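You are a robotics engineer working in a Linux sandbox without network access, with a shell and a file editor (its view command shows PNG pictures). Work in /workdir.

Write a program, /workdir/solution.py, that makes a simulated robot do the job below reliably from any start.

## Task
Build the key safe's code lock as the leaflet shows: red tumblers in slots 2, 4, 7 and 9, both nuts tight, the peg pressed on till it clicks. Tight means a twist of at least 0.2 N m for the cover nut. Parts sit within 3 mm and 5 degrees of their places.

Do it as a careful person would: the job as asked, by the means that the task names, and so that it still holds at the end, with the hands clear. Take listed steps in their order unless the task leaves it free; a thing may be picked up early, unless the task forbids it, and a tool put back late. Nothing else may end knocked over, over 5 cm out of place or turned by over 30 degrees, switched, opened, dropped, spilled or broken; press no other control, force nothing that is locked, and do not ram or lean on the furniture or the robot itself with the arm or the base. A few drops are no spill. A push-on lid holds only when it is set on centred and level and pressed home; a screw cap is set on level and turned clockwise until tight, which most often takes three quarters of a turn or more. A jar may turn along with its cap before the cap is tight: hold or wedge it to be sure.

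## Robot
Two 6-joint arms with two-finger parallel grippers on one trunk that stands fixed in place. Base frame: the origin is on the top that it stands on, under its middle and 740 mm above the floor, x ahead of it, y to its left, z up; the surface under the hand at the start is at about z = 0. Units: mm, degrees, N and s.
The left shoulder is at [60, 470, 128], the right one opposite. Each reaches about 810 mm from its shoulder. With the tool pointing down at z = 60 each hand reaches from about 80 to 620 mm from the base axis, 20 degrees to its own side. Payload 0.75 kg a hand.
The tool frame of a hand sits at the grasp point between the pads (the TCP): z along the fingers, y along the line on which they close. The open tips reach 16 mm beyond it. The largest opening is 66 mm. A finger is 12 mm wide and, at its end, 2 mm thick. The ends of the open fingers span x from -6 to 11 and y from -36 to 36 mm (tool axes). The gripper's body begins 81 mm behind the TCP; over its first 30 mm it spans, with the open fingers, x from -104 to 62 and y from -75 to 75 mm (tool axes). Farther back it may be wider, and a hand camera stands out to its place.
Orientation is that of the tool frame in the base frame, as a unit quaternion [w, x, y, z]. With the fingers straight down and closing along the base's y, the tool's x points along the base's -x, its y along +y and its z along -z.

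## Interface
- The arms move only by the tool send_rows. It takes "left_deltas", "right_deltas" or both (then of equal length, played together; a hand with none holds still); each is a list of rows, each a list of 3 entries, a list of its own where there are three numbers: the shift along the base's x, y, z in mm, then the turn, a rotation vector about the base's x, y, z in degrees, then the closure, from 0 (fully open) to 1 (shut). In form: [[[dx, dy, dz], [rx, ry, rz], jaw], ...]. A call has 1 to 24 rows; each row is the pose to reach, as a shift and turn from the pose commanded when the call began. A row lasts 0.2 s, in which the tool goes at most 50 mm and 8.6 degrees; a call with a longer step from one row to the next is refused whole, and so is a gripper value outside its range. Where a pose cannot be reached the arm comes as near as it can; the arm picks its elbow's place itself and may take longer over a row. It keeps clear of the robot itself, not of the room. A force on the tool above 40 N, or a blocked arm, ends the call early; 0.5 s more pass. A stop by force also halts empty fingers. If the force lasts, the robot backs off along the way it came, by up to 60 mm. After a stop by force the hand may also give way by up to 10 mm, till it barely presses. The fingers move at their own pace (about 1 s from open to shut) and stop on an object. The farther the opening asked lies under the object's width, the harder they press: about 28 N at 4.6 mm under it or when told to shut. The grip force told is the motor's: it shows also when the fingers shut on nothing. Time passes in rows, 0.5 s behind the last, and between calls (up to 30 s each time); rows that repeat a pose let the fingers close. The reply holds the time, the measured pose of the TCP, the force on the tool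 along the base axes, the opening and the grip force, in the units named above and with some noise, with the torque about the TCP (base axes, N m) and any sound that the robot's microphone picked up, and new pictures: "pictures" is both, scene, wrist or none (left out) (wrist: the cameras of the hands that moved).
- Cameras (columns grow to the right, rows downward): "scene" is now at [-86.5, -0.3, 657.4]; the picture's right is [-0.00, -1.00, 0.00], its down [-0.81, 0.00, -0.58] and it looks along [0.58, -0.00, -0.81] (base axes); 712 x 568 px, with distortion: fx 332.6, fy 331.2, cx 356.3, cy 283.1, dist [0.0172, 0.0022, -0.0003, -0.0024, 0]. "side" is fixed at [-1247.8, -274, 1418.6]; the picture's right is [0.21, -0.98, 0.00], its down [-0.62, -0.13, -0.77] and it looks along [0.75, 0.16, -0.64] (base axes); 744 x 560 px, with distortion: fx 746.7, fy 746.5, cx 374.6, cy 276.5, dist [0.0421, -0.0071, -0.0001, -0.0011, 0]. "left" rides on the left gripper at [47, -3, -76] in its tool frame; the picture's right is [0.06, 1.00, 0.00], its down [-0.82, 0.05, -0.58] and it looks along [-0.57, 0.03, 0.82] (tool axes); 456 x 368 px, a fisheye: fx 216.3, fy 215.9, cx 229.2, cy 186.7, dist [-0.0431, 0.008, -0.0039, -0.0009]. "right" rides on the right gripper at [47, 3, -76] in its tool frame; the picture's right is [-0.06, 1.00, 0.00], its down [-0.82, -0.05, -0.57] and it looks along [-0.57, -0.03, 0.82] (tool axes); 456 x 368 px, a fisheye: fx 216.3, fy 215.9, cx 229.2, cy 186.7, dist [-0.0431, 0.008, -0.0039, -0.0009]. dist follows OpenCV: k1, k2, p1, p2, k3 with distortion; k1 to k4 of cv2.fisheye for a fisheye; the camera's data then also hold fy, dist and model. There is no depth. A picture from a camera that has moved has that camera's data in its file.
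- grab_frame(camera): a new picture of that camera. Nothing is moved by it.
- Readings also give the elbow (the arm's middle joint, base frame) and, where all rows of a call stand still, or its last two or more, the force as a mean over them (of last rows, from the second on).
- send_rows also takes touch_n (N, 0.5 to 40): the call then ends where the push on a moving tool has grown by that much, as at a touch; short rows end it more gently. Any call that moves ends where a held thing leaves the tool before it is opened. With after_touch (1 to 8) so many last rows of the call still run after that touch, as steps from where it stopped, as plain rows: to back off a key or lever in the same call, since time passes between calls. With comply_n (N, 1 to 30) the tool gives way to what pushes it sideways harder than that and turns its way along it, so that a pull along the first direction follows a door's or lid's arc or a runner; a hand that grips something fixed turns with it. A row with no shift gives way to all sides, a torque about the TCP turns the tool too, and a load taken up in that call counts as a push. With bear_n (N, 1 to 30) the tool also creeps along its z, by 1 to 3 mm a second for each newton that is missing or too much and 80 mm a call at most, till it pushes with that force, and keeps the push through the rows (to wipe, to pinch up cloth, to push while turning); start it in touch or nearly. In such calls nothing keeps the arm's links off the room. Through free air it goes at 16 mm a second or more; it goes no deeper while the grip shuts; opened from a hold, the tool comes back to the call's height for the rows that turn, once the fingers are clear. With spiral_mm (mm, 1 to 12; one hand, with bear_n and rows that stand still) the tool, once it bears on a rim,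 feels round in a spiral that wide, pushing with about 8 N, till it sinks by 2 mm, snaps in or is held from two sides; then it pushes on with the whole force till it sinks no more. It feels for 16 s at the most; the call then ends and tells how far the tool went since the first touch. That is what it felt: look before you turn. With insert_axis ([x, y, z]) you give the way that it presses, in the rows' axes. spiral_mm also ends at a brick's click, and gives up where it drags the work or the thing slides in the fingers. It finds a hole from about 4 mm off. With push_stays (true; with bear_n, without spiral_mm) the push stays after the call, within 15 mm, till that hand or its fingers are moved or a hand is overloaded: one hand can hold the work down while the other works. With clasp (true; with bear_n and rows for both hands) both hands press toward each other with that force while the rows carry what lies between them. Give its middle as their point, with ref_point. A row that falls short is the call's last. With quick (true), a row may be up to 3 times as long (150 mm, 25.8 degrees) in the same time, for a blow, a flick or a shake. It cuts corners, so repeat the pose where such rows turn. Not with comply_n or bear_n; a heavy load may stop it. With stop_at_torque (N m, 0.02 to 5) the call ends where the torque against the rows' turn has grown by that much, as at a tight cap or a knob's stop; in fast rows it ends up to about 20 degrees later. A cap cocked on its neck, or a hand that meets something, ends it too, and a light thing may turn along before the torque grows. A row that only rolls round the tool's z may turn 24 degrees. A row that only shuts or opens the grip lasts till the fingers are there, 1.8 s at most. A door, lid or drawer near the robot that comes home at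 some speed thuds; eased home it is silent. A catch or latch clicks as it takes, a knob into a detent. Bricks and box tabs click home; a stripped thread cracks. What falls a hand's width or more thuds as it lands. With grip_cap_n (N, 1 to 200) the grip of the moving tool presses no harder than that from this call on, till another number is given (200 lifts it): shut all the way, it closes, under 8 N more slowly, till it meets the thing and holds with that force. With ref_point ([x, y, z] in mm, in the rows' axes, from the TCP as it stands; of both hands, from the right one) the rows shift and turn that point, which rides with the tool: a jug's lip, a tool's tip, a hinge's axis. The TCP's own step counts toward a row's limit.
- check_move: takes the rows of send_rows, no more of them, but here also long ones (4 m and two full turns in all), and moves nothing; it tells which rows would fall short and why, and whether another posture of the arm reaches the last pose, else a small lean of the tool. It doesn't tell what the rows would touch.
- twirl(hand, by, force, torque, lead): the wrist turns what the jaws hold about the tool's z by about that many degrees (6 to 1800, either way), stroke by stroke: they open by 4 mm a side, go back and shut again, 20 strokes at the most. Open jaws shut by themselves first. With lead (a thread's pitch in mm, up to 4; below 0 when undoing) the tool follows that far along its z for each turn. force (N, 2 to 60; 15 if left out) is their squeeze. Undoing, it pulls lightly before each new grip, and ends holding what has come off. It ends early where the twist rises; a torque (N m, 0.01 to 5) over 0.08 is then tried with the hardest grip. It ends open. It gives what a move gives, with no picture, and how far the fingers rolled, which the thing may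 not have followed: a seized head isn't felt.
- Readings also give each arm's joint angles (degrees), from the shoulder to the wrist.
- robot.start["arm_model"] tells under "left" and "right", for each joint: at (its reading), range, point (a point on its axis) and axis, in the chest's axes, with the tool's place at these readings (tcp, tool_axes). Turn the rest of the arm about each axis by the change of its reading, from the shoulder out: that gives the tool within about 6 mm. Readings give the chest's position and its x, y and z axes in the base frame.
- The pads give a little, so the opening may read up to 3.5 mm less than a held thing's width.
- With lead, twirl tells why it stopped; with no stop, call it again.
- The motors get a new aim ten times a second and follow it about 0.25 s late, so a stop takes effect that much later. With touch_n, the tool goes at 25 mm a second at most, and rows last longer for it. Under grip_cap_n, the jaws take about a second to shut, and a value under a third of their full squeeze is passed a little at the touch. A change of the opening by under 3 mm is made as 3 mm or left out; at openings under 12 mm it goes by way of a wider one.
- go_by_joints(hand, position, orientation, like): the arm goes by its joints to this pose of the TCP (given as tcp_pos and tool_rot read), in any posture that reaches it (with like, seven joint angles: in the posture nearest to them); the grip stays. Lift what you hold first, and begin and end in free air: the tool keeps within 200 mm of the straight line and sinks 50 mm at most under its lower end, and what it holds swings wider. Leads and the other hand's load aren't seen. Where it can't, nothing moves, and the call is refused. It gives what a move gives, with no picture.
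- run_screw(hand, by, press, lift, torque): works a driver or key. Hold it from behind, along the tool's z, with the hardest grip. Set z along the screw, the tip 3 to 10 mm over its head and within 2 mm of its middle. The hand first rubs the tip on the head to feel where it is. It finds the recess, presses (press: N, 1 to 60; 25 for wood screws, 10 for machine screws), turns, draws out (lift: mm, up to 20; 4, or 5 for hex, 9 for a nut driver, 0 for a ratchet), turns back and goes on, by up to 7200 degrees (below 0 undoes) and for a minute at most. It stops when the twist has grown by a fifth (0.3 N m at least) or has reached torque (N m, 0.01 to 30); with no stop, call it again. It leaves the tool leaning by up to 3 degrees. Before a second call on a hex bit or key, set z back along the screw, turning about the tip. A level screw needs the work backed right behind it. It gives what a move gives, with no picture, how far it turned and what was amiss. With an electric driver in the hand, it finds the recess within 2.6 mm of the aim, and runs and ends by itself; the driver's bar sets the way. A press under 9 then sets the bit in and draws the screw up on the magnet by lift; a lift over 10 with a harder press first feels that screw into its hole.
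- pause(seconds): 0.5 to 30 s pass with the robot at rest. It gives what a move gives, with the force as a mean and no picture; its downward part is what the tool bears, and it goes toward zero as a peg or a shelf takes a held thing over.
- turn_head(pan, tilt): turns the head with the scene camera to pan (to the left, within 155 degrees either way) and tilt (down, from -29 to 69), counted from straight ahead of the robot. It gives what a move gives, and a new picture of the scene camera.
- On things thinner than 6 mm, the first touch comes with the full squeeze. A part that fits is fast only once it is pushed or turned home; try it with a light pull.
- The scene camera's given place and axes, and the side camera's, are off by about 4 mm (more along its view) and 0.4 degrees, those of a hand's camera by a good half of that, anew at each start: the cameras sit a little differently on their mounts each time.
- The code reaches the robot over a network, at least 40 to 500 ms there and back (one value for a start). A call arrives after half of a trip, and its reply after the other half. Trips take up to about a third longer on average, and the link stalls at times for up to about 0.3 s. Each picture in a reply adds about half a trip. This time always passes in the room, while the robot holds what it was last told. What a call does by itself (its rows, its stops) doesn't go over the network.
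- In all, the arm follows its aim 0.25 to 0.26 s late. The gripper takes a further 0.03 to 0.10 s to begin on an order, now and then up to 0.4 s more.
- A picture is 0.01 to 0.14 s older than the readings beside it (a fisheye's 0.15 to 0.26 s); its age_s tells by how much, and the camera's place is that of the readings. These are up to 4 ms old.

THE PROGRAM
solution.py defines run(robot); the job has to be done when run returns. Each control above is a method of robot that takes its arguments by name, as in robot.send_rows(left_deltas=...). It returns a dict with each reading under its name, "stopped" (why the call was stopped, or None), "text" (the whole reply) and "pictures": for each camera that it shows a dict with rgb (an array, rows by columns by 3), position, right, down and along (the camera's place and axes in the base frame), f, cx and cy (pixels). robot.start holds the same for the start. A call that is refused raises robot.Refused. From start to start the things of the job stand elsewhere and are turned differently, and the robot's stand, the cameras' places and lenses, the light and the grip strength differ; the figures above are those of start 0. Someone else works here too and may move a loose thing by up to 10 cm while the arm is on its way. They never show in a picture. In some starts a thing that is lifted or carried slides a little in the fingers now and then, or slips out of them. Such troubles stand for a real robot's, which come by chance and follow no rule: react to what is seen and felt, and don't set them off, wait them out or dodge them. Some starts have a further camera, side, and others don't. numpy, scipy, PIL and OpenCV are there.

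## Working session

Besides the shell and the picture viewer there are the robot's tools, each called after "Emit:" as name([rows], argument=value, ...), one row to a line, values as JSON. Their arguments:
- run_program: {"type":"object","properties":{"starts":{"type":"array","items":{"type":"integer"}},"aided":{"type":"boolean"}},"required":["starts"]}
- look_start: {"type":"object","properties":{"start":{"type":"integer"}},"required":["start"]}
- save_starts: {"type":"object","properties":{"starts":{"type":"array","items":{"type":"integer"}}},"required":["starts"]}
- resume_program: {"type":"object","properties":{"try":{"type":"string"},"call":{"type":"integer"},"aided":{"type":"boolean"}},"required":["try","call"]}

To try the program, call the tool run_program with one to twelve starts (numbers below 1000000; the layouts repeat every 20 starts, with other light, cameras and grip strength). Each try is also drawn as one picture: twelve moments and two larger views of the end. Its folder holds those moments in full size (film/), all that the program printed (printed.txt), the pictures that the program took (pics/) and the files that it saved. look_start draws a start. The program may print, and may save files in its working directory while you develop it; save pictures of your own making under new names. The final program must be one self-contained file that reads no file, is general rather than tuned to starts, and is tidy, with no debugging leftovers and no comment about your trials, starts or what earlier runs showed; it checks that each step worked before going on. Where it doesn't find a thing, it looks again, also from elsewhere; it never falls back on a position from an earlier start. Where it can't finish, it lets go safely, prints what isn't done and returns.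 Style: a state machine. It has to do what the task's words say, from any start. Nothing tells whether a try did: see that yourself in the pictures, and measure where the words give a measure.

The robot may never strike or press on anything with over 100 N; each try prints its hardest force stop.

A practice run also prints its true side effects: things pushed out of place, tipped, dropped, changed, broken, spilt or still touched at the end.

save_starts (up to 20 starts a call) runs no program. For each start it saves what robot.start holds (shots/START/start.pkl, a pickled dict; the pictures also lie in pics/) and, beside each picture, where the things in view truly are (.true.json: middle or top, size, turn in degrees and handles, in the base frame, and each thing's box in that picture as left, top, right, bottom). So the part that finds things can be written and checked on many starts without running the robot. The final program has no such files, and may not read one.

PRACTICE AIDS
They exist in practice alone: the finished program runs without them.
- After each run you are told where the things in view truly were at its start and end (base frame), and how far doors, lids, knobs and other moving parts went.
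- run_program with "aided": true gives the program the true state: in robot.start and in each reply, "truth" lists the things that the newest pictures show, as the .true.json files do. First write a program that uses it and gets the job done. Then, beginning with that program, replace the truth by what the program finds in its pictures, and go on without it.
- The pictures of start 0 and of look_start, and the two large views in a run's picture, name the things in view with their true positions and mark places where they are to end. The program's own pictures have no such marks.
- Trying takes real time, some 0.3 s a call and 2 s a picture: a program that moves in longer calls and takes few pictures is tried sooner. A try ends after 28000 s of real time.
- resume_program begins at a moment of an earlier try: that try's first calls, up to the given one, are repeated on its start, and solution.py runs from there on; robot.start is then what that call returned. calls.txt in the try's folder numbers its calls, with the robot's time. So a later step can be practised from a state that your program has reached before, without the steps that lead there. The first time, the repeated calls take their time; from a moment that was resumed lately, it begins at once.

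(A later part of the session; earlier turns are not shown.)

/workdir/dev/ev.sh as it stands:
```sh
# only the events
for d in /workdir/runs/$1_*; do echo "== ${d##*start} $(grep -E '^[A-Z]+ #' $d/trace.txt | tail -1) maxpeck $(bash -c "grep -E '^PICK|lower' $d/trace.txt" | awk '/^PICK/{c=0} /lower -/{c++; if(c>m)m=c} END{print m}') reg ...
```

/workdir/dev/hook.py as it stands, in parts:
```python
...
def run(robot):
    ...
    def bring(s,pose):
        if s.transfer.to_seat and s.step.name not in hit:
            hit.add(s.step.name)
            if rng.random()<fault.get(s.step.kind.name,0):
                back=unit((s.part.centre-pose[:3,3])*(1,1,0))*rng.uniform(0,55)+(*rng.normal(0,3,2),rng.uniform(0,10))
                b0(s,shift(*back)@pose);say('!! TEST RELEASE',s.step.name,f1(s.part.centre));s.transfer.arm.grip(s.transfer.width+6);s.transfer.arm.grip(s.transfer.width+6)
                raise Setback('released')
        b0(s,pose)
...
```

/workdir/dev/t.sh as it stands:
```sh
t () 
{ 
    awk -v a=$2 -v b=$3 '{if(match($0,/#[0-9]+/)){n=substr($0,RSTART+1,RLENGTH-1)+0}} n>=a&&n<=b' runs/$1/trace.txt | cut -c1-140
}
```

```bash
cd /workdir; bash dev/ev.sh 046 | sed -E 's/TEST RELEASE /R:/g; s/ \[[-0-9. ]+\]//g; s/tumbler /t/g' | cut -c1-700; . dev/t.sh; t 046_start80 45 64 | grep -vE "^(CHOOSE|SURVEY)"
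```

```text
== 80 FINISH #384 t1256 [spring]  maxpeck  regNONE 2
 #61{R:spring} #61{seat: released} SEARCH#124 SEARCH#154 SEARCH#160 SEARCH#178 SEARCH#195 SEARCH#210 SEARCH#295 SEARCH#322 SEARCH#350 SEARCH#363 SEARCH#378 #384{not done: spring, t2, t4, t7, t9, }
== 81 FINISH #876 t1841 []  maxpeck 3 regNONE 6
 #17{R:slide} #17{seat: released} #75{R:spring} #75{seat: released} SEARCH#111 SEARCH#264 #355{R:t1} #355{seat: released} #413{R:t3} #413{seat: released} #492{R:t6} #492{seat: released} #593{R:t0} #593{seat: released} #662{R:left nut} #662{seat: released}
== 82 FINISH #706 t1653 [cover]  maxpeck 4 regNONE 31
 #68{R:t2} #68{seat: released} #102{R:t4} #102{seat: released} #197{R:t9} #197{seat: released} #265{R:t3} #265{seat: released} #321{R:t6} #321{seat: released} #362{R:t8} #362{seat: released} #418{R:t0} #418{seat: released} #450{R:cover} #450{seat: released} SEARCH#456 #522{the lock case is not where it was} #530{the lock case is not where it was} SEARCH#537 #604{the lock case is not where it was} #614{the lock case is not where it was} #625{plan: no room to take the nut} #627{the lock case is not where it was} SEARCH#633 #700{the lock case is not where it was} #706{not done: cover, left nut, right nut, peg}
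== 83 FINISH #859 t2127 []  maxpeck 4 regNONE 11
 #14{pick: (right hand): the held thing left the tool; the commande} #28{R:slide} #28{seat: released} #74{R:spring} #74{seat: released} #199{R:t9} #199{seat: released} #297{R:t6} #297{seat: released} #365{R:t8} #365{seat: released} #522{R:left nut} #522{seat: released} SEARCH#639 #656{R:right nut} #656{seat: released} #806{R:peg} #806{seat: released}
== 84 FINISH #640 t1314 []  maxpeck 6 regNONE 2
 #101{R:t7} #101{seat: released} #154{R:t1} #154{seat: released} #231{R:t5} #231{seat: released} #297{R:t8} #297{seat: released} #347{R:t0} #347{seat: released} SEARCH#353 #411{R:left nut} #411{seat: released}
== 85 FINISH #790 t1518 []  maxpeck 1 regNONE 14
 #17{R:slide} #17{seat: released} #98{R:t2} #98{seat: released} #170{R:t7} #170{seat: released} SEARCH#225 #246{R:t9} #246{seat: released} #278{R:t1} #278{seat: released} #334{R:t5} #334{seat: released} #390{R:t6} #390{seat: released} #448{R:t0} #448{seat: released} #505{R:left nut} #505{seat: released} #755{R:peg} #755{seat: released}
== 87 FINISH #902 t2054 []  maxpeck 13 regNONE 44
 #19{R:slide} #19{seat: released} #93{R:spring} #93{seat: released} SEARCH#115 #209{R:t4} #209{seat: released} #279{R:t9} #279{seat: released} SEARCH#285 #321{seat: the t9 does not go in} #379{R:t3} #379{seat: released} #412{R:t5} #412{seat: released} #535{R:cover} #535{seat: released} #540{the lock case is not where it was} #548{the lock case is not where it was} SEARCH#555 #564{the lock case is not where it was} #574{the lock case is not where it was} SEARCH#581 #653{the lock case is not where it was} #661{the lock case is not where it was} #698{R:left nut} #698{seat: released}
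  found #46 blue tumbler [74 370.8 4] t90 s0.93 
  found #46 blue tumbler [33.9 342 25.8] t0 s0.93 
INSPECT #48 t130 [spring] spring [-5 271.8 19]
  found #50 red tumbler [-10.1 275.1 25.9] t0 s0.95 
  found #50 red tumbler [18.8 224 25.9] t0 s0.89 
INSPECT #52 t144 [spring] spring [146.2 124.8 19]
  found #54 nut [145.9 55.8 18.5] t0 s0.89 
  found #54 spring [142 124 24.7] t0 s0.68 
PLAN #54 t151 [spring] 
PICK #54 t151 [spring] left w14 o28 c0.1 tilt 0/0 seat pad[0 0 0]
  follow_part #55 d[0.2 0.2 -0.2 0.5 -0.4 -3.6] s0.69 
  follow_part #56 d[0.1 -0.2 -0.3 -0.2 0.1 -5.4] s0.69 
  follow_part #58 d[0 -0.1 -0.3 0.1 0 -1] s0.69 
  load #60 h[0 0 0.6 0 0.3 0] s0.69/0.69 o12.4 seat[142.5 179.3 17.3] 
SEAT #60 t165 [spring] 
  load #61 h[0 0 0.6 0 0.3 0] s0.69/0.69 o12.4 seat[-4.5 -3.7 38.1] 
!! TEST RELEASE spring [-4.7 -58.9 75.1]
!! seat: released
RECOVER #63 t170 [spring] 
```

```bash
cd /workdir && ls && wc -l src/* && cat build.sh && cat dev/fault.txt dev/stop.txt
```

```text
build.sh
data
dev
mont.py
old
pics
runs
shots
solution.py
src
start0
tmp
   99 src/10_geometry.py
   80 src/20_view.py
  210 src/30_board.py
  362 src/40_parts.py
  281 src/50_arm.py
  246 src/60_plan.py
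  606 src/70_job.py
 1884 total
#!/bin/bash
# usage: build.sh [final | RESUME-tuple]
cd /workdir
python - "$@" <<'PY'
import glob,sys
s='\n\n\n'.join(open(f).read().strip('\n') for f in sorted(glob.glob('src/*.py')))+'\n'
a=sys.argv[1:]
if a[:1]!=['final']:
    s+='\n'+open('dev/rec.py').read()+open('dev/hook.py').read()
    if a: s=s.replace('RESUME=None','RESUME='+a[0])
open('solution.py','w').write(s);compile(s,'s','exec')
PY
{"slide":.6,"spring":.6,"red tumbler":.4,"blue tumbler":.5,"cover":.6,"nut":.5,"peg":.7}
t>3800
```

```bash
cd /workdir && cat src/70_job*
```

```text
# ---------------------------------------------------------------- the job

@dataclass(eq=False)
class Step:
    """One part to build in. seat is where it comes to rest by its weight, in the case's frame.

    It meets the rim at entry above that, is let go at release, and is then screwed or pressed on by home.
    firmness is how far the arm may lag behind its aim when it first feels for the seat.
    """
    name: str
    kind: Kind
    seat: np.ndarray
    entry: float = 13.0
    release: float = 3.0
    home: float = 0.0
    firmness: float = 2.2
    part: Part = None
    done: bool = False
    attempts: int = 0
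    second_looks: int = 0


def leaflet_steps():
    digits = sorted(SLOTS, key=lambda digit: digit not in CODE)
    return [Step("slide", SLIDE, shift(*CHANNEL, 36) @ turn(Z, 90)),
            Step("spring", SPRING, shift(*POCKET, 37), release=7),
            *(Step(f"tumbler {digit}", RED if digit in CODE else BLUE, shift(*SLOTS[digit], 38), firmness=4.5)
              for digit in digits),
            Step("cover", COVER, shift(0, 0, 67), 18, 0.5),
            Step("left nut", NUT, shift(*STUDS[0], 70), 8.5, 0, 6),
            Step("right nut", NUT, shift(*STUDS[1], 70), 8.5, 0, 6),
            Step("peg", PEG, shift(0, 0, 89), 4, 0, 3.5, 3.8)]


State = Enum("State", "WAKE CALIBRATE SURVEY CHOOSE SEARCH INSPECT PLAN PICK SEAT SET_DOWN CHECK SCREW TIGHTEN "
                      "PRESS RECOVER FINISH END")

ATTEMPT_LIMITS = {State.CHOOSE: 120, State.PLAN: 120, State.RECOVER: 126}
HEAD_TURNS = ((0, 55), (25, 50), (-25, 50), (0, 35), (0, 68))
SEARCH_POINTS = grid((-150, -20, 110, 210), np.linspace(-390, 390, 7), [15])
BEHIND_BOARD = np.array([210, 0, 15])
ON_AND_BESIDE = np.array([(0, 0, 10), (0, 12.5, 6), (0, -12.5, 6), (18, 0, 10), (-22, 0, 4)])  # a seated tumbler
STILL = np.diag([2, 2, 0.4, 0.7, 0.7, 4])
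IN_SEAT = np.diag([0.5, 0.5, 3, 1.5, 1.5, 2])
GRIPPED, SLID = np.diag([0.8, 0.3, 0.5, 0.7, 2.5, 1]), np.diag([3, 0.3, 3, 0.7, 15, 1])
NUT_OPENING, STROKE = 36.0, 150.0
RUN_DOWN_TORQUE, LEAST_TORQUE, TIGHT_TORQUE = 0.1, 0.26, 0.32
PRESS_FORCES, PRESS_LIMIT = range(3, 35, 3), 33.0


def ways_to_slide(tool, part):
    """Unit nudges of a held part: along the tool's axes, and about them at the pads."""
    axes = tool[:3, :3].T
    swing = np.radians(np.cross(axes, part.centre - carry(tool, PAD)))
    return np.block([[axes, np.zeros((3, 3))], [swing, axes]])


class Job:
    """The state machine. Each state is the method of its name, which returns the next state."""

    def __init__(self, robot):
        self.robot, self.bench, self.steps = robot, Bench(), leaflet_steps()
        self.arms, self.base, self.head = [], None, None
        self.part, self.transfer, self.held, self.held_anchor = None, None, None, None
        self.blanks, self.chosen, self.unsearched, self.dropped = [], [], [], {}
        self.leaflet_foot = LEAFLET_FOOT

    def run(self):
        state = State.WAKE
        while state is not State.END:
            try:
                state = getattr(self, state.name.lower())()
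            except (Setback, self.robot.Refused) as trouble:
                print(f"{state.name.lower()}: {trouble}")
                state = State.RECOVER if self.arms and self.step else State.FINISH
            if state in ATTEMPT_LIMITS:
                self.step.attempts += 1
                state = state if self.step.attempts < ATTEMPT_LIMITS[state] else State.FINISH

    @property
    def step(self):
        return next((step for step in self.steps if not step.done), None)

    # ------------------------------------------------------------ moving and looking

    def obstacles(self, *but):
        return self.bench.boxes(*but) + furniture(self.base, self.leaflet_foot)

    def loose_parts(self):
        return [part for part in self.bench.parts if not part.seated]

    def seat_pose(self, height=0.0):
        return shift(0, 0, height) @ self.bench.case @ self.step.seat

    def on_table(self, points):
        """Which places are in front of the leaflet and clear of the robot's mast and shoulders."""
        x, y, _ = carry(inv(self.base), points).T
        return ((points[:, 0] < 237) & (np.abs(points[:, 1]) < 480) & (x > 30)
                & (np.hypot(x, y) > 55) & (np.hypot(x - 60, np.abs(y) - 470) > 115))

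    def on_case(self, part):
        return (np.abs(carry(inv(self.bench.case), part.centre)[0, :2]) < CASE_BOXES[0].half[:2]).all()

    def arms_by_distance(self, point):
        return sorted(self.arms, key=lambda arm: norm(carry(self.base, arm.shoulder) - point))

    def park(self, arm):
        if np.abs(arm.q - arm.parking).max() > 4:
            arm.set_opening(FULL_OPENING)
            arm.move(route(arm, arm.parking, self.obstacles()))

    def travel(self, arm, q):
        """Takes the empty hand to that posture, with the other one out of the way, and looks."""
        self.park(self.arms[arm is self.arms[0]])
        arm.move(route(arm, q, self.obstacles()), picture=True)
        return arm.look(self.bench)

    def retreat(self, arm, above=0.0):
        """Lifts the fingertips over the lock case, and over that height."""
        lift = max(BACK_OFF, max(75, above) - carry(arm.tool(), TIP)[0, 2])
        arm.move(arm.line(backed_off(arm.tool(), lift)))

    def views_of(self, point, distance, earlier=()):
        """Two close views of the point from different sides; none where no hand gets there."""
        for arm, further in itertools.product(self.arms_by_distance(point), (0, 40)):
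            views = []
            while len(views) < 2:
                q = viewpoint(arm, point, distance + further, self.obstacles(), [*earlier, *views])
                if q is None:
                    break
                arm.set_opening(FULL_OPENING)
                views.append(self.travel(arm, q))
            if views:
                return views
        return []

    def forget_tries(self):
        for arm in self.arms:
            arm.tried = []

    def missing_kinds(self):
        return [kind for kind in KINDS if any(step.kind is kind and not step.part for step in self.steps)]

    def find_anew(self, views, point, radius):
        """Replaces what is known of the loose parts around the point by what the views show."""
        def within(points):
            shown = np.any([sample(view.clear, view.project(points)) for view in views], 0)
            return shown & (norm((points - point)[:, :2], axis=1) < radius) & self.on_table(points)

        kinds = [kind for kind in self.missing_kinds() if kind is not COVER or self.step.kind is COVER]
        kept = [part for part in self.bench.parts
                if part.seated or part.kind not in kinds or not within(part.centre[None])[0]]
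        self.bench.parts = list(kept)
        if self.step.kind is SPRING:
            pose, score = find_coils(self.bench, views, point, radius)
            if score > COILS_SEEN and self.on_table(pose[None, :3, 3]):
                self.bench.parts.append(Part(SPRING, pose, 1.0, exact=True))
                kinds.remove(SPRING)
        find_parts(self.bench, views, within, kinds)
        return self.bench.parts[len(kept):]

    # ------------------------------------------------------------ finding the next part

    def wake(self):
        """Finds the board and the hands' true poses."""
        view = View(self.robot.start["pictures"]["scene"])
        self.base = self.bench.find_base(view)
        for pan, tilt in HEAD_TURNS:
            if self.base is None:
                view = View(self.robot.turn_head(pan=pan, tilt=tilt)["pictures"]["scene"])
                self.base = self.bench.find_base(view)
        if self.base is None:
            print("the work board is not in sight")
            return State.FINISH
        self.head = view.pose
        self.arms = [Arm(self.robot, side, self.base) for side in ("left", "right")]
        for arm in self.arms:
            arm.look(self.bench)
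        return State.CALIBRATE

    def calibrate(self):
        """Each hand looks at the lock case from two sides, which fixes the case and the errors of its arm."""
        self.bench.doubt_case(1)
        for arm in self.arms:
            self.views_of(carry(self.bench.case, (0, 40 * arm.sign, CASE_TOP))[0], 110)
        return State.SURVEY

    def review(self, view):
        """Makes sure that the case is where it is thought to be, and that its tumblers still show in their slots."""
        case = self.bench.find_case(view)
        if norm(gap(self.bench.case, case)) > 5:
            print("the lock case is not where it was")
            self.bench.move_case(case)
            self.bench.doubt_case(3)
            self.calibrate()
        uncovered = not any(step.kind is COVER and step.attempts for step in self.steps)
        for step in self.steps:
            if uncovered and step.done and step.kind in (RED, BLUE) and step.second_looks < 2:
                on, *beside = sample(view.votes[step.kind.colour], view.project(step.part.centre + ON_AND_BESIDE))
                if on < 0 or max(beside) > 0:
                    step.done, step.second_looks = False, step.second_looks + 1

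    def survey(self):
        """With the arms aside, the head camera shows roughly where the loose parts are."""
        if not self.step:
            return State.FINISH
        for arm in self.arms:
            self.park(arm)
        view = View(self.robot.grab_frame(camera="scene")["pictures"]["scene"])
        view.pose = self.head
        self.review(add_cues(view))
        self.bench.parts = [part for part in self.bench.parts if part.exact]
        find_parts(self.bench, [view], self.on_table, self.missing_kinds())
        kept = []
        for part in sorted(self.bench.parts, key=lambda part: (not part.exact, -part.score)):
            blank = any(other.kind.colour == part.kind.colour and norm(other.centre - part.centre) < 20
                        for other in self.blanks)
            surplus = part.kind in (SPRING, COVER) and any(other.kind is part.kind for other in kept)
            if part.exact or not (blank or surplus):
                kept.append(part)
        self.bench.parts = kept
        return State.CHOOSE

    def choose(self):
        """Takes up the leaflet's next step. A stray part on the lock case comes first."""
        step = self.step
        if step.part:
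            return State.CHECK

        def effort(part):
            tries = sum(norm(point - part.centre) < 15 for point in self.chosen)
            return (2 * tries + 3 * (part.kind is not step.kind) + (tilt_of(part.pose) > 20) - 20 * self.on_case(part)
                    + norm(part.centre - self.seat_pose()[:3, 3]) / 200)

        candidates = [part for part in self.loose_parts() if part.kind is step.kind or self.on_case(part)
                      or part.kind.colour == step.kind.colour and not part.exact]
        if not candidates:
            return State.SEARCH
        self.part = min(candidates, key=effort)
        self.chosen.append(self.part.centre)
        return State.INSPECT

    def search(self):
        """Goes over the table with the hand cameras, from where such a part fell or from behind the board."""
        start = self.dropped.get(self.step.kind.name, BEHIND_BOARD)
        self.unsearched = self.unsearched or list(SEARCH_POINTS[self.on_table(SEARCH_POINTS)])
        self.unsearched.sort(key=lambda point: -norm(point - start))
        while self.unsearched:
            point = self.unsearched.pop()
            views = self.views_of(point, 110)
            if views and any(part.kind is self.step.kind for part in self.find_anew(views, point, 100)):
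                return State.CHOOSE
        self.blanks = []
        self.step.attempts += ATTEMPT_LIMITS[State.CHOOSE] // 3
        return State.SURVEY

    def inspect(self):
        """Measures the chosen part and its neighbours from close by."""
        rough, earlier = self.part, []
        size = max(rough.kind.half.max(), 25)
        for _ in range(2):
            views = self.views_of(rough.centre, 50 + 0.6 * size, earlier)
            earlier += views
            found = self.find_anew(views, rough.centre, 55 + 0.8 * size) if views else []
            found = [part for part in found if part.kind.colour == rough.kind.colour]
            self.part = min(found, key=lambda part: norm(part.centre - rough.centre) - 30 * part.score, default=rough)
            if not found or self.part.exact:
                break
        if not (found and self.part.exact and norm(self.part.centre - rough.centre) < 1.5 * size):
            self.blanks.append(rough)
            rough.exact = False
            return State.SURVEY
        return State.PLAN if self.part.kind is self.step.kind or self.on_case(self.part) else State.CHOOSE

    def plan(self):
        """Finds a grasp for the part, or for a neighbour that is in the way."""
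        part = self.part
        touch = carry(part.pose, part.kind.corners) @ (1, 0, -np.tan(np.radians(LEAFLET_LEAN)))
        self.leaflet_foot = max(self.leaflet_foot, touch.max())
        near = [other for other in self.loose_parts() if other.exact and 0 < norm(other.centre - part.centre) < 60]
        for margin, other in itertools.product((2.5, 1, -0.5), [part, *near]):
            seat = self.seat_pose(self.step.release) if other.kind is self.step.kind else None
            self.transfer = plan_transfer(self.arms, other, seat, self.obstacles(other), margin)
            if self.transfer:
                self.part = other
                return State.PICK
        self.forget_tries()
        raise Setback(f"no room to take the {part.kind.name}")

    # ------------------------------------------------------------ carrying it

    def follow_part(self, view):
        part = self.part
        if part.kind is SPRING and tilt_of(part.pose) > 45:
            pose, score = find_coils(self.bench, [view], part.centre, 8)
            pose = pose if pose[:3, 2] @ part.pose[:3, 2] > 0 else pose @ INVERTED
        else:
            pose, score = refine([view], part.kind, part.pose, self.bench.boxes(part), STILL, (7, 4, 2, 2))
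        if score < 0.3:
            raise Setback(f"the {part.kind.name} is not where it was")
        if part.kind.round:
            pose = pose @ turn(Z, -untwist(inv(part.pose) @ pose)[5])
        part.pose = pose

    def is_holding(self):
        return -4 < self.transfer.arm.opening - self.transfer.width < 2

    def watch_load(self):
        """Looks at the part in the fingers, where it may have slid or turned."""
        arm, part = self.transfer.arm, self.part
        part.pose = arm.tool() @ self.held
        if not self.is_holding():
            raise Setback(f"the {part.kind.name} has slipped")
        view, tool, boxes = arm.look(self.bench), arm.tool(), self.bench.boxes(part)
        part.pose = tool @ self.held
        if part.kind is SPRING:  # too like the steel case to be told from it
            return
        ways = ways_to_slide(tool, part)
        part.pose, score = refine([view], part.kind, tool @ self.held_anchor, boxes, GRIPPED @ ways)
        slid, slid_score = refine([view], part.kind, part.pose, boxes, SLID @ ways, (14, 9, 5, 3, 2, 2))
        if slid_score > max(score + 0.15, 0.72):
            part.pose, self.held_anchor = slid, inv(tool) @ slid
        self.held = inv(tool) @ part.pose
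        if norm(gap(inv(self.transfer.grasp), self.held)[3:]) > 25:
            raise Setback(f"the {part.kind.name} has turned in the fingers")

    def posture_for(self, pose):
        """The posture in which the part, as it now lies in the fingers, has that pose."""
        arm = self.transfer.arm
        q = arm.joints(pose @ inv(self.held))
        if not np.isfinite(strain(0.97 * q)) or clearances(arm, q, arm.opening, self.obstacles(self.part)).min() < -2:
            raise Setback("no room for the hand")
        return q

    def bring(self, pose):
        """Carries the part through free air to that pose."""
        arm, load = self.transfer.arm, carry(self.held, self.part.kind.corners)
        arm.tried.append(self.transfer.goal @ self.transfer.grasp)
        arm.move(route(arm, self.posture_for(pose), self.obstacles(self.part), load), picture=True)
        self.watch_load()

    def ease(self, pose):
        """Takes it straight on to a pose nearby."""
        arm = self.transfer.arm
        arm.move(arm.line(arm.tool(self.posture_for(pose))), picture=True)
        self.watch_load()
        if self.part.centre[2] > pose[2, 3] + 6:
            raise Setback(f"something is in the way of the {self.part.kind.name}")

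    def lower(self, pose, first, last, firmness):
        """Lowers the part toward the last height above the pose, till it lags by more than firmness.

        Gives the height that it has come to.
        """
        arm = self.transfer.arm
        for aim in np.arange(first, last - firmness - 3, -3):
            arm.drive(arm.joints(shift(0, 0, aim) @ pose @ inv(self.held)))
            height = (arm.tool() @ self.held)[2, 3] - pose[2, 3]
            if height < last + 1.5 or height > aim + firmness:
                break
        return height

    def let_go(self):
        arm, part = self.transfer.arm, self.part
        arm.grip(self.transfer.width + 8)
        part.pose, self.held = arm.tool() @ self.held, None
        self.retreat(arm, carry(part.pose, part.kind.corners)[:, 2].max() + 10)

    def close_in(self, arm, part, grasp, follow):
        """Lowers the open fingers round the part, anew till they stand right. follow() finds it in each view."""
        misses = [np.zeros(3)]
        for attempt in range(6):
            aim = shift(*-np.mean(misses, 0)) @ part.pose @ grasp
            if attempt:
                arm.move(arm.line(backed_off(aim, 7)))
            arm.move(arm.line(aim, 8), picture=True)
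            misses.append(gap(aim, arm.tool())[:3].clip(-3, 3))
            follow(arm.look(self.bench))
            if norm(gap(inv(grasp), inv(arm.tool()) @ part.pose)[:3]) < 1.8 + 0.4 * attempt:
                return
        raise Setback(f"the fingers do not get round the {part.kind.name}")

    def pick(self):
        """Grips the part, looking at it on the way down, and lifts it."""
        transfer, arm, part = self.transfer, self.transfer.arm, self.part
        part.exact, planned = False, inv(transfer.grasp)
        arm.tried.append(part.pose @ transfer.grasp)
        arm.set_opening(transfer.opening)
        self.follow_part(self.travel(arm, arm.joints(backed_off(part.pose @ transfer.grasp))))
        self.close_in(arm, part, transfer.grasp, self.follow_part)
        arm.grip(0)
        self.held = self.held_anchor = nudge(planned, gap(planned, inv(arm.tool()) @ part.pose) * (1, 0, 1, 0, 1, 0))
        if not self.is_holding():
            self.let_go()
            if part.kind is SPRING:  # the mat's lettering can pass for its coils
                self.blanks.append(part)
            raise Setback(f"the grip missed the {part.kind.name}")
        arm.move(arm.line(backed_off(arm.tool())), picture=True)
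        self.watch_load()
        return State.SEAT if transfer.to_seat else State.SET_DOWN

    def seat(self):
        """Feels the part into its seat with light pecks, round the place where the camera sees the seat."""
        step, arm = self.step, self.transfer.arm
        facing = min(step.kind.symmetries, key=lambda pose: norm(gap(self.seat_pose() @ pose, self.transfer.goal)))
        self.bring(self.seat_pose(step.entry + 22) @ facing)
        self.ease(self.seat_pose(step.entry + 9) @ facing)
        arm.clicked, misses = False, [np.zeros(2)]
        for peck in range(6 if step.kind is SPRING else 12):
            spiral = 0.45 * np.sqrt(peck) * turn(Z, 137.5 * peck)[:2, 0]
            aim = shift(*spiral - np.mean(misses, 0)) @ self.seat_pose() @ facing
            self.ease(shift(0, 0, step.entry + 3.5) @ aim)
            height = self.lower(aim, step.entry - 3, step.entry - 4.5, min(step.firmness + 0.4 * peck, 4.5))
            misses.append(gap(aim, arm.tool() @ self.held)[:2])
            if height > step.entry - 2.5:
                continue
            if height > step.release + 1.5:
                self.lower(aim, height - 3.5, step.release, 5)
            self.watch_load()
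            miss = gap(self.seat_pose(step.release) @ facing, self.part.pose)
            if norm(miss[:2]) < 2.5 and miss[2] < 3.5 and tilt_of(self.part.pose) < 200 / step.kind.half.max():
                self.let_go()
                step.part = self.part
                return State.CHECK
        self.ease(self.seat_pose(step.entry + 22) @ facing)
        raise Setback(f"the {step.name} does not go in")

    def set_down(self):
        """Stands the part on a free piece of the mat, to take it anew."""
        goal = self.transfer.goal
        self.bring(shift(0, 0, 25) @ goal)
        self.ease(shift(0, 0, 5) @ goal)
        self.lower(goal, 1.5, -2, 1.5)
        self.let_go()
        return State.INSPECT

    def check(self):
        """Looks whether the part sits in its seat."""
        step, part = self.step, self.step.part
        sunk = step.seat[2, 3] - part.centre[2] if part.seated else 0
        part.pose, part.seated, part.exact, self.part = self.seat_pose(-sunk), True, True, part
        views = self.views_of(part.centre, 55 + 0.6 * part.kind.half.max())
        pose, score = refine(views, part.kind, part.pose, self.bench.boxes(part), IN_SEAT, (7, 4, 2, 2))
        miss = gap(self.seat_pose(), pose)
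        if score < 0.35 or norm(miss[:2]) > 2.5 + sunk or not -step.home - 5 < miss[2] < 3 or tilt_of(pose) > 5:
            print(f"the {step.name} does not sit right")
            part.pose, part.score = refine(views, part.kind, pose, self.bench.boxes(part), LEANING, (7, 4, 3, 2, 2))
            part.seated, part.exact, step.part = False, part.score > 0.6, None
            self.bench.doubt_case(3)
            return State.PLAN if part.exact else State.INSPECT
        part.pose = self.seat_pose(np.clip(miss[2], -step.home, 0))
        self.chosen, self.unsearched = [], []
        self.forget_tries()
        step.done = not step.home
        return {NUT: State.SCREW, PEG: State.PRESS}.get(step.kind, State.SURVEY)

    # ------------------------------------------------------------ making it fast

    def round_nut(self, arm, roll, height=0.0, offset=0.0):
        """The posture with the upright fingers beside the nut, which lies that far off the wrist's axis."""
        centre = np.r_[self.seat_pose()[:2, 3], self.step.part.centre[2] + height]
        q = np.r_[arm.joints(shift(*centre) @ DOWN @ shift(0, 0, -PAD[2]))[:5], roll]
        return arm.joints(arm.tool(q) @ shift(-offset))

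    def follow_nut(self, view):
        """How far the nut has still to go down."""
        step, nut = self.step, self.step.part
        guess = self.seat_pose(nut.centre[2] - step.seat[2, 3])
        pose, score = refine([view], NUT, guess, self.bench.boxes(nut), np.diag([0.2, 0.2, 2, 1, 1, 1]), (5, 3, 2, 2))
        if score < 0.3:
            raise Setback("the nut is not on its stud")
        sunk = np.clip(step.seat[2, 3] - pose[2, 3], 0, step.home)
        nut.pose = self.seat_pose(-sunk)
        return step.home - sunk

    def grip_nut(self, arm):
        arm.grip(0)
        if not -4 < arm.opening - NUT.pinches[0].width < 2:
            raise Setback("the grip missed the nut")

    def screw(self):
        """Runs the nut down in strokes of the wrist till it bears on the cover."""
        arm = self.arms_by_distance(self.step.part.centre)[0]
        arm.set_opening(NUT_OPENING)
        self.travel(arm, self.round_nut(arm, -STROKE, 25))
        for _ in range(14):
            arm.move(self.round_nut(arm, -STROKE), picture=True)
            left = self.follow_nut(arm.look(self.bench))
            self.grip_nut(arm)
            arm.push(2)
            free = arm.roll(STROKE, 22 if left > 2 else 8, stop_at_torque=RUN_DOWN_TORQUE)
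            arm.grip(NUT_OPENING)
            self.bench.doubt_case(0.1 if free else 1)
            if not free and left < 2:
                self.retreat(arm)
                return State.TIGHTEN
            arm.roll(-STROKE)
        raise Setback("the nut does not run down")

    def twist_nut(self, arm, grasp):
        """One short twist with the nut in the middle of the pads. Gives the torque that the nut has borne."""
        self.close_in(arm, self.step.part, grasp, self.follow_nut)
        angles = arm.q[5] + np.arange(4, 41, 4)
        friction = np.mean([arm.twist_to(angle) for angle in angles[:4]])
        self.grip_nut(arm)
        torque, last = 0, 0
        for angle in angles[4:]:
            now = arm.twist_to(angle) - friction
            torque, last = max(torque, (last + now) / 2), now
            if torque > TIGHT_TORQUE:
                break
        arm.grip(NUT_OPENING)
        self.bench.doubt_case(1)
        self.retreat(arm)
        return torque

    def tighten(self):
        """Twists the nut on, grip by grip, till the torque is well over what counts as tight."""
        nut, torque = self.step.part, 0
        arm = self.arms_by_distance(nut.centre)[0]
        for roll in (-60, -100, -20, 20):
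            self.travel(arm, self.round_nut(arm, roll, 25, PAD[0]))
            grasp = inv(nut.pose) @ arm.tool(self.round_nut(arm, roll, 1, PAD[0]))
            torque = max(torque, self.twist_nut(arm, grasp))
            if torque > TIGHT_TORQUE:
                break
        if torque < LEAST_TORQUE:
            raise Setback("the nut is not tight yet")
        self.step.done = True
        return State.SURVEY

    def press_peg(self, arm, aim, play):
        """Presses there harder and harder, while the fingertips stay within play of the aim. Gives their offset."""
        arm.move(arm.line(shift(0, 0, 4) @ aim, 5), picture=True)
        arm.look(self.bench)
        arm.move(arm.line(shift(0, 0, -1.5) @ aim, 5))
        for newtons in PRESS_FORCES:
            miss = gap(aim @ shift(*TIP), arm.tool() @ shift(*TIP))[:2]
            if norm(miss) > play or norm(arm.reply[arm.side + "_contact_force"]) > PRESS_LIMIT:
                break
            arm.push(newtons)
            if arm.clicked:
                break
        return miss

    def press(self):
        """Presses on the middle of the peg with the shut fingertips till it clicks."""
        arm, misses = self.transfer.arm, [np.zeros(2)]
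        above = self.seat_pose(PEG.half[2] + 14) @ leaning_tools([0]) @ shift(*-TIP)
        q = best_posture(arm, above, 0, 0, self.obstacles(self.step.part), 5)
        if q is None:
            raise Setback("no room to press")
        in_case = inv(self.bench.case) @ shift(0, 0, -14) @ arm.tool(q)
        arm.set_opening(0)
        self.travel(arm, q)
        for play in np.linspace(2.5, 5, 6):
            misses.append(self.press_peg(arm, shift(*-np.mean(misses, 0)) @ self.bench.case @ in_case, play))
            arm.move(arm.line(backed_off(arm.tool(), 14)))
            if arm.clicked:
                self.retreat(arm)
                self.step.done = True
                return State.SURVEY
        raise Setback("the peg has not clicked")

    # ------------------------------------------------------------ setbacks and the end

    def recover(self):
        """Frees the hands. A part that is still in the fingers is set down on the mat."""
        self.bench.doubt_case(3 if any(norm(arm.tool()[:2, 3]) < 200 for arm in self.arms) else 0)
        if self.held is not None:
            arm, part = self.transfer.arm, self.part
            arm.grip(0)
            part.pose = arm.tool() @ self.held
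            if arm.opening < 4:
                self.held, self.dropped[part.kind.name] = None, part.centre
            else:
                self.retreat(arm)
                self.transfer = plan_set_down(replace(self.transfer, grasp=inv(self.held), width=arm.opening + 1),
                                              self.obstacles(part))
                return State.SET_DOWN
        self.free_hands()
        return State.SURVEY

    def free_hands(self):
        for arm in self.arms:
            if carry(arm.tool(), TIP)[0, 2] < 110:
                if arm.jaw == 1 and arm.opening > 4:
                    arm.grip(arm.opening + 9)
                self.retreat(arm)
            self.park(arm)

    def finish(self):
        """Takes the hands clear and tells what is not done."""
        try:
            self.free_hands()
        except (Setback, self.robot.Refused) as trouble:
            print(f"the hands are not parked: {trouble}")
        undone = [step.name for step in self.steps if not step.done]
        print("not done: " + ", ".join(undone) if undone else "the lock is built")
        return State.END


def run(robot):
    Job(robot).run()
```

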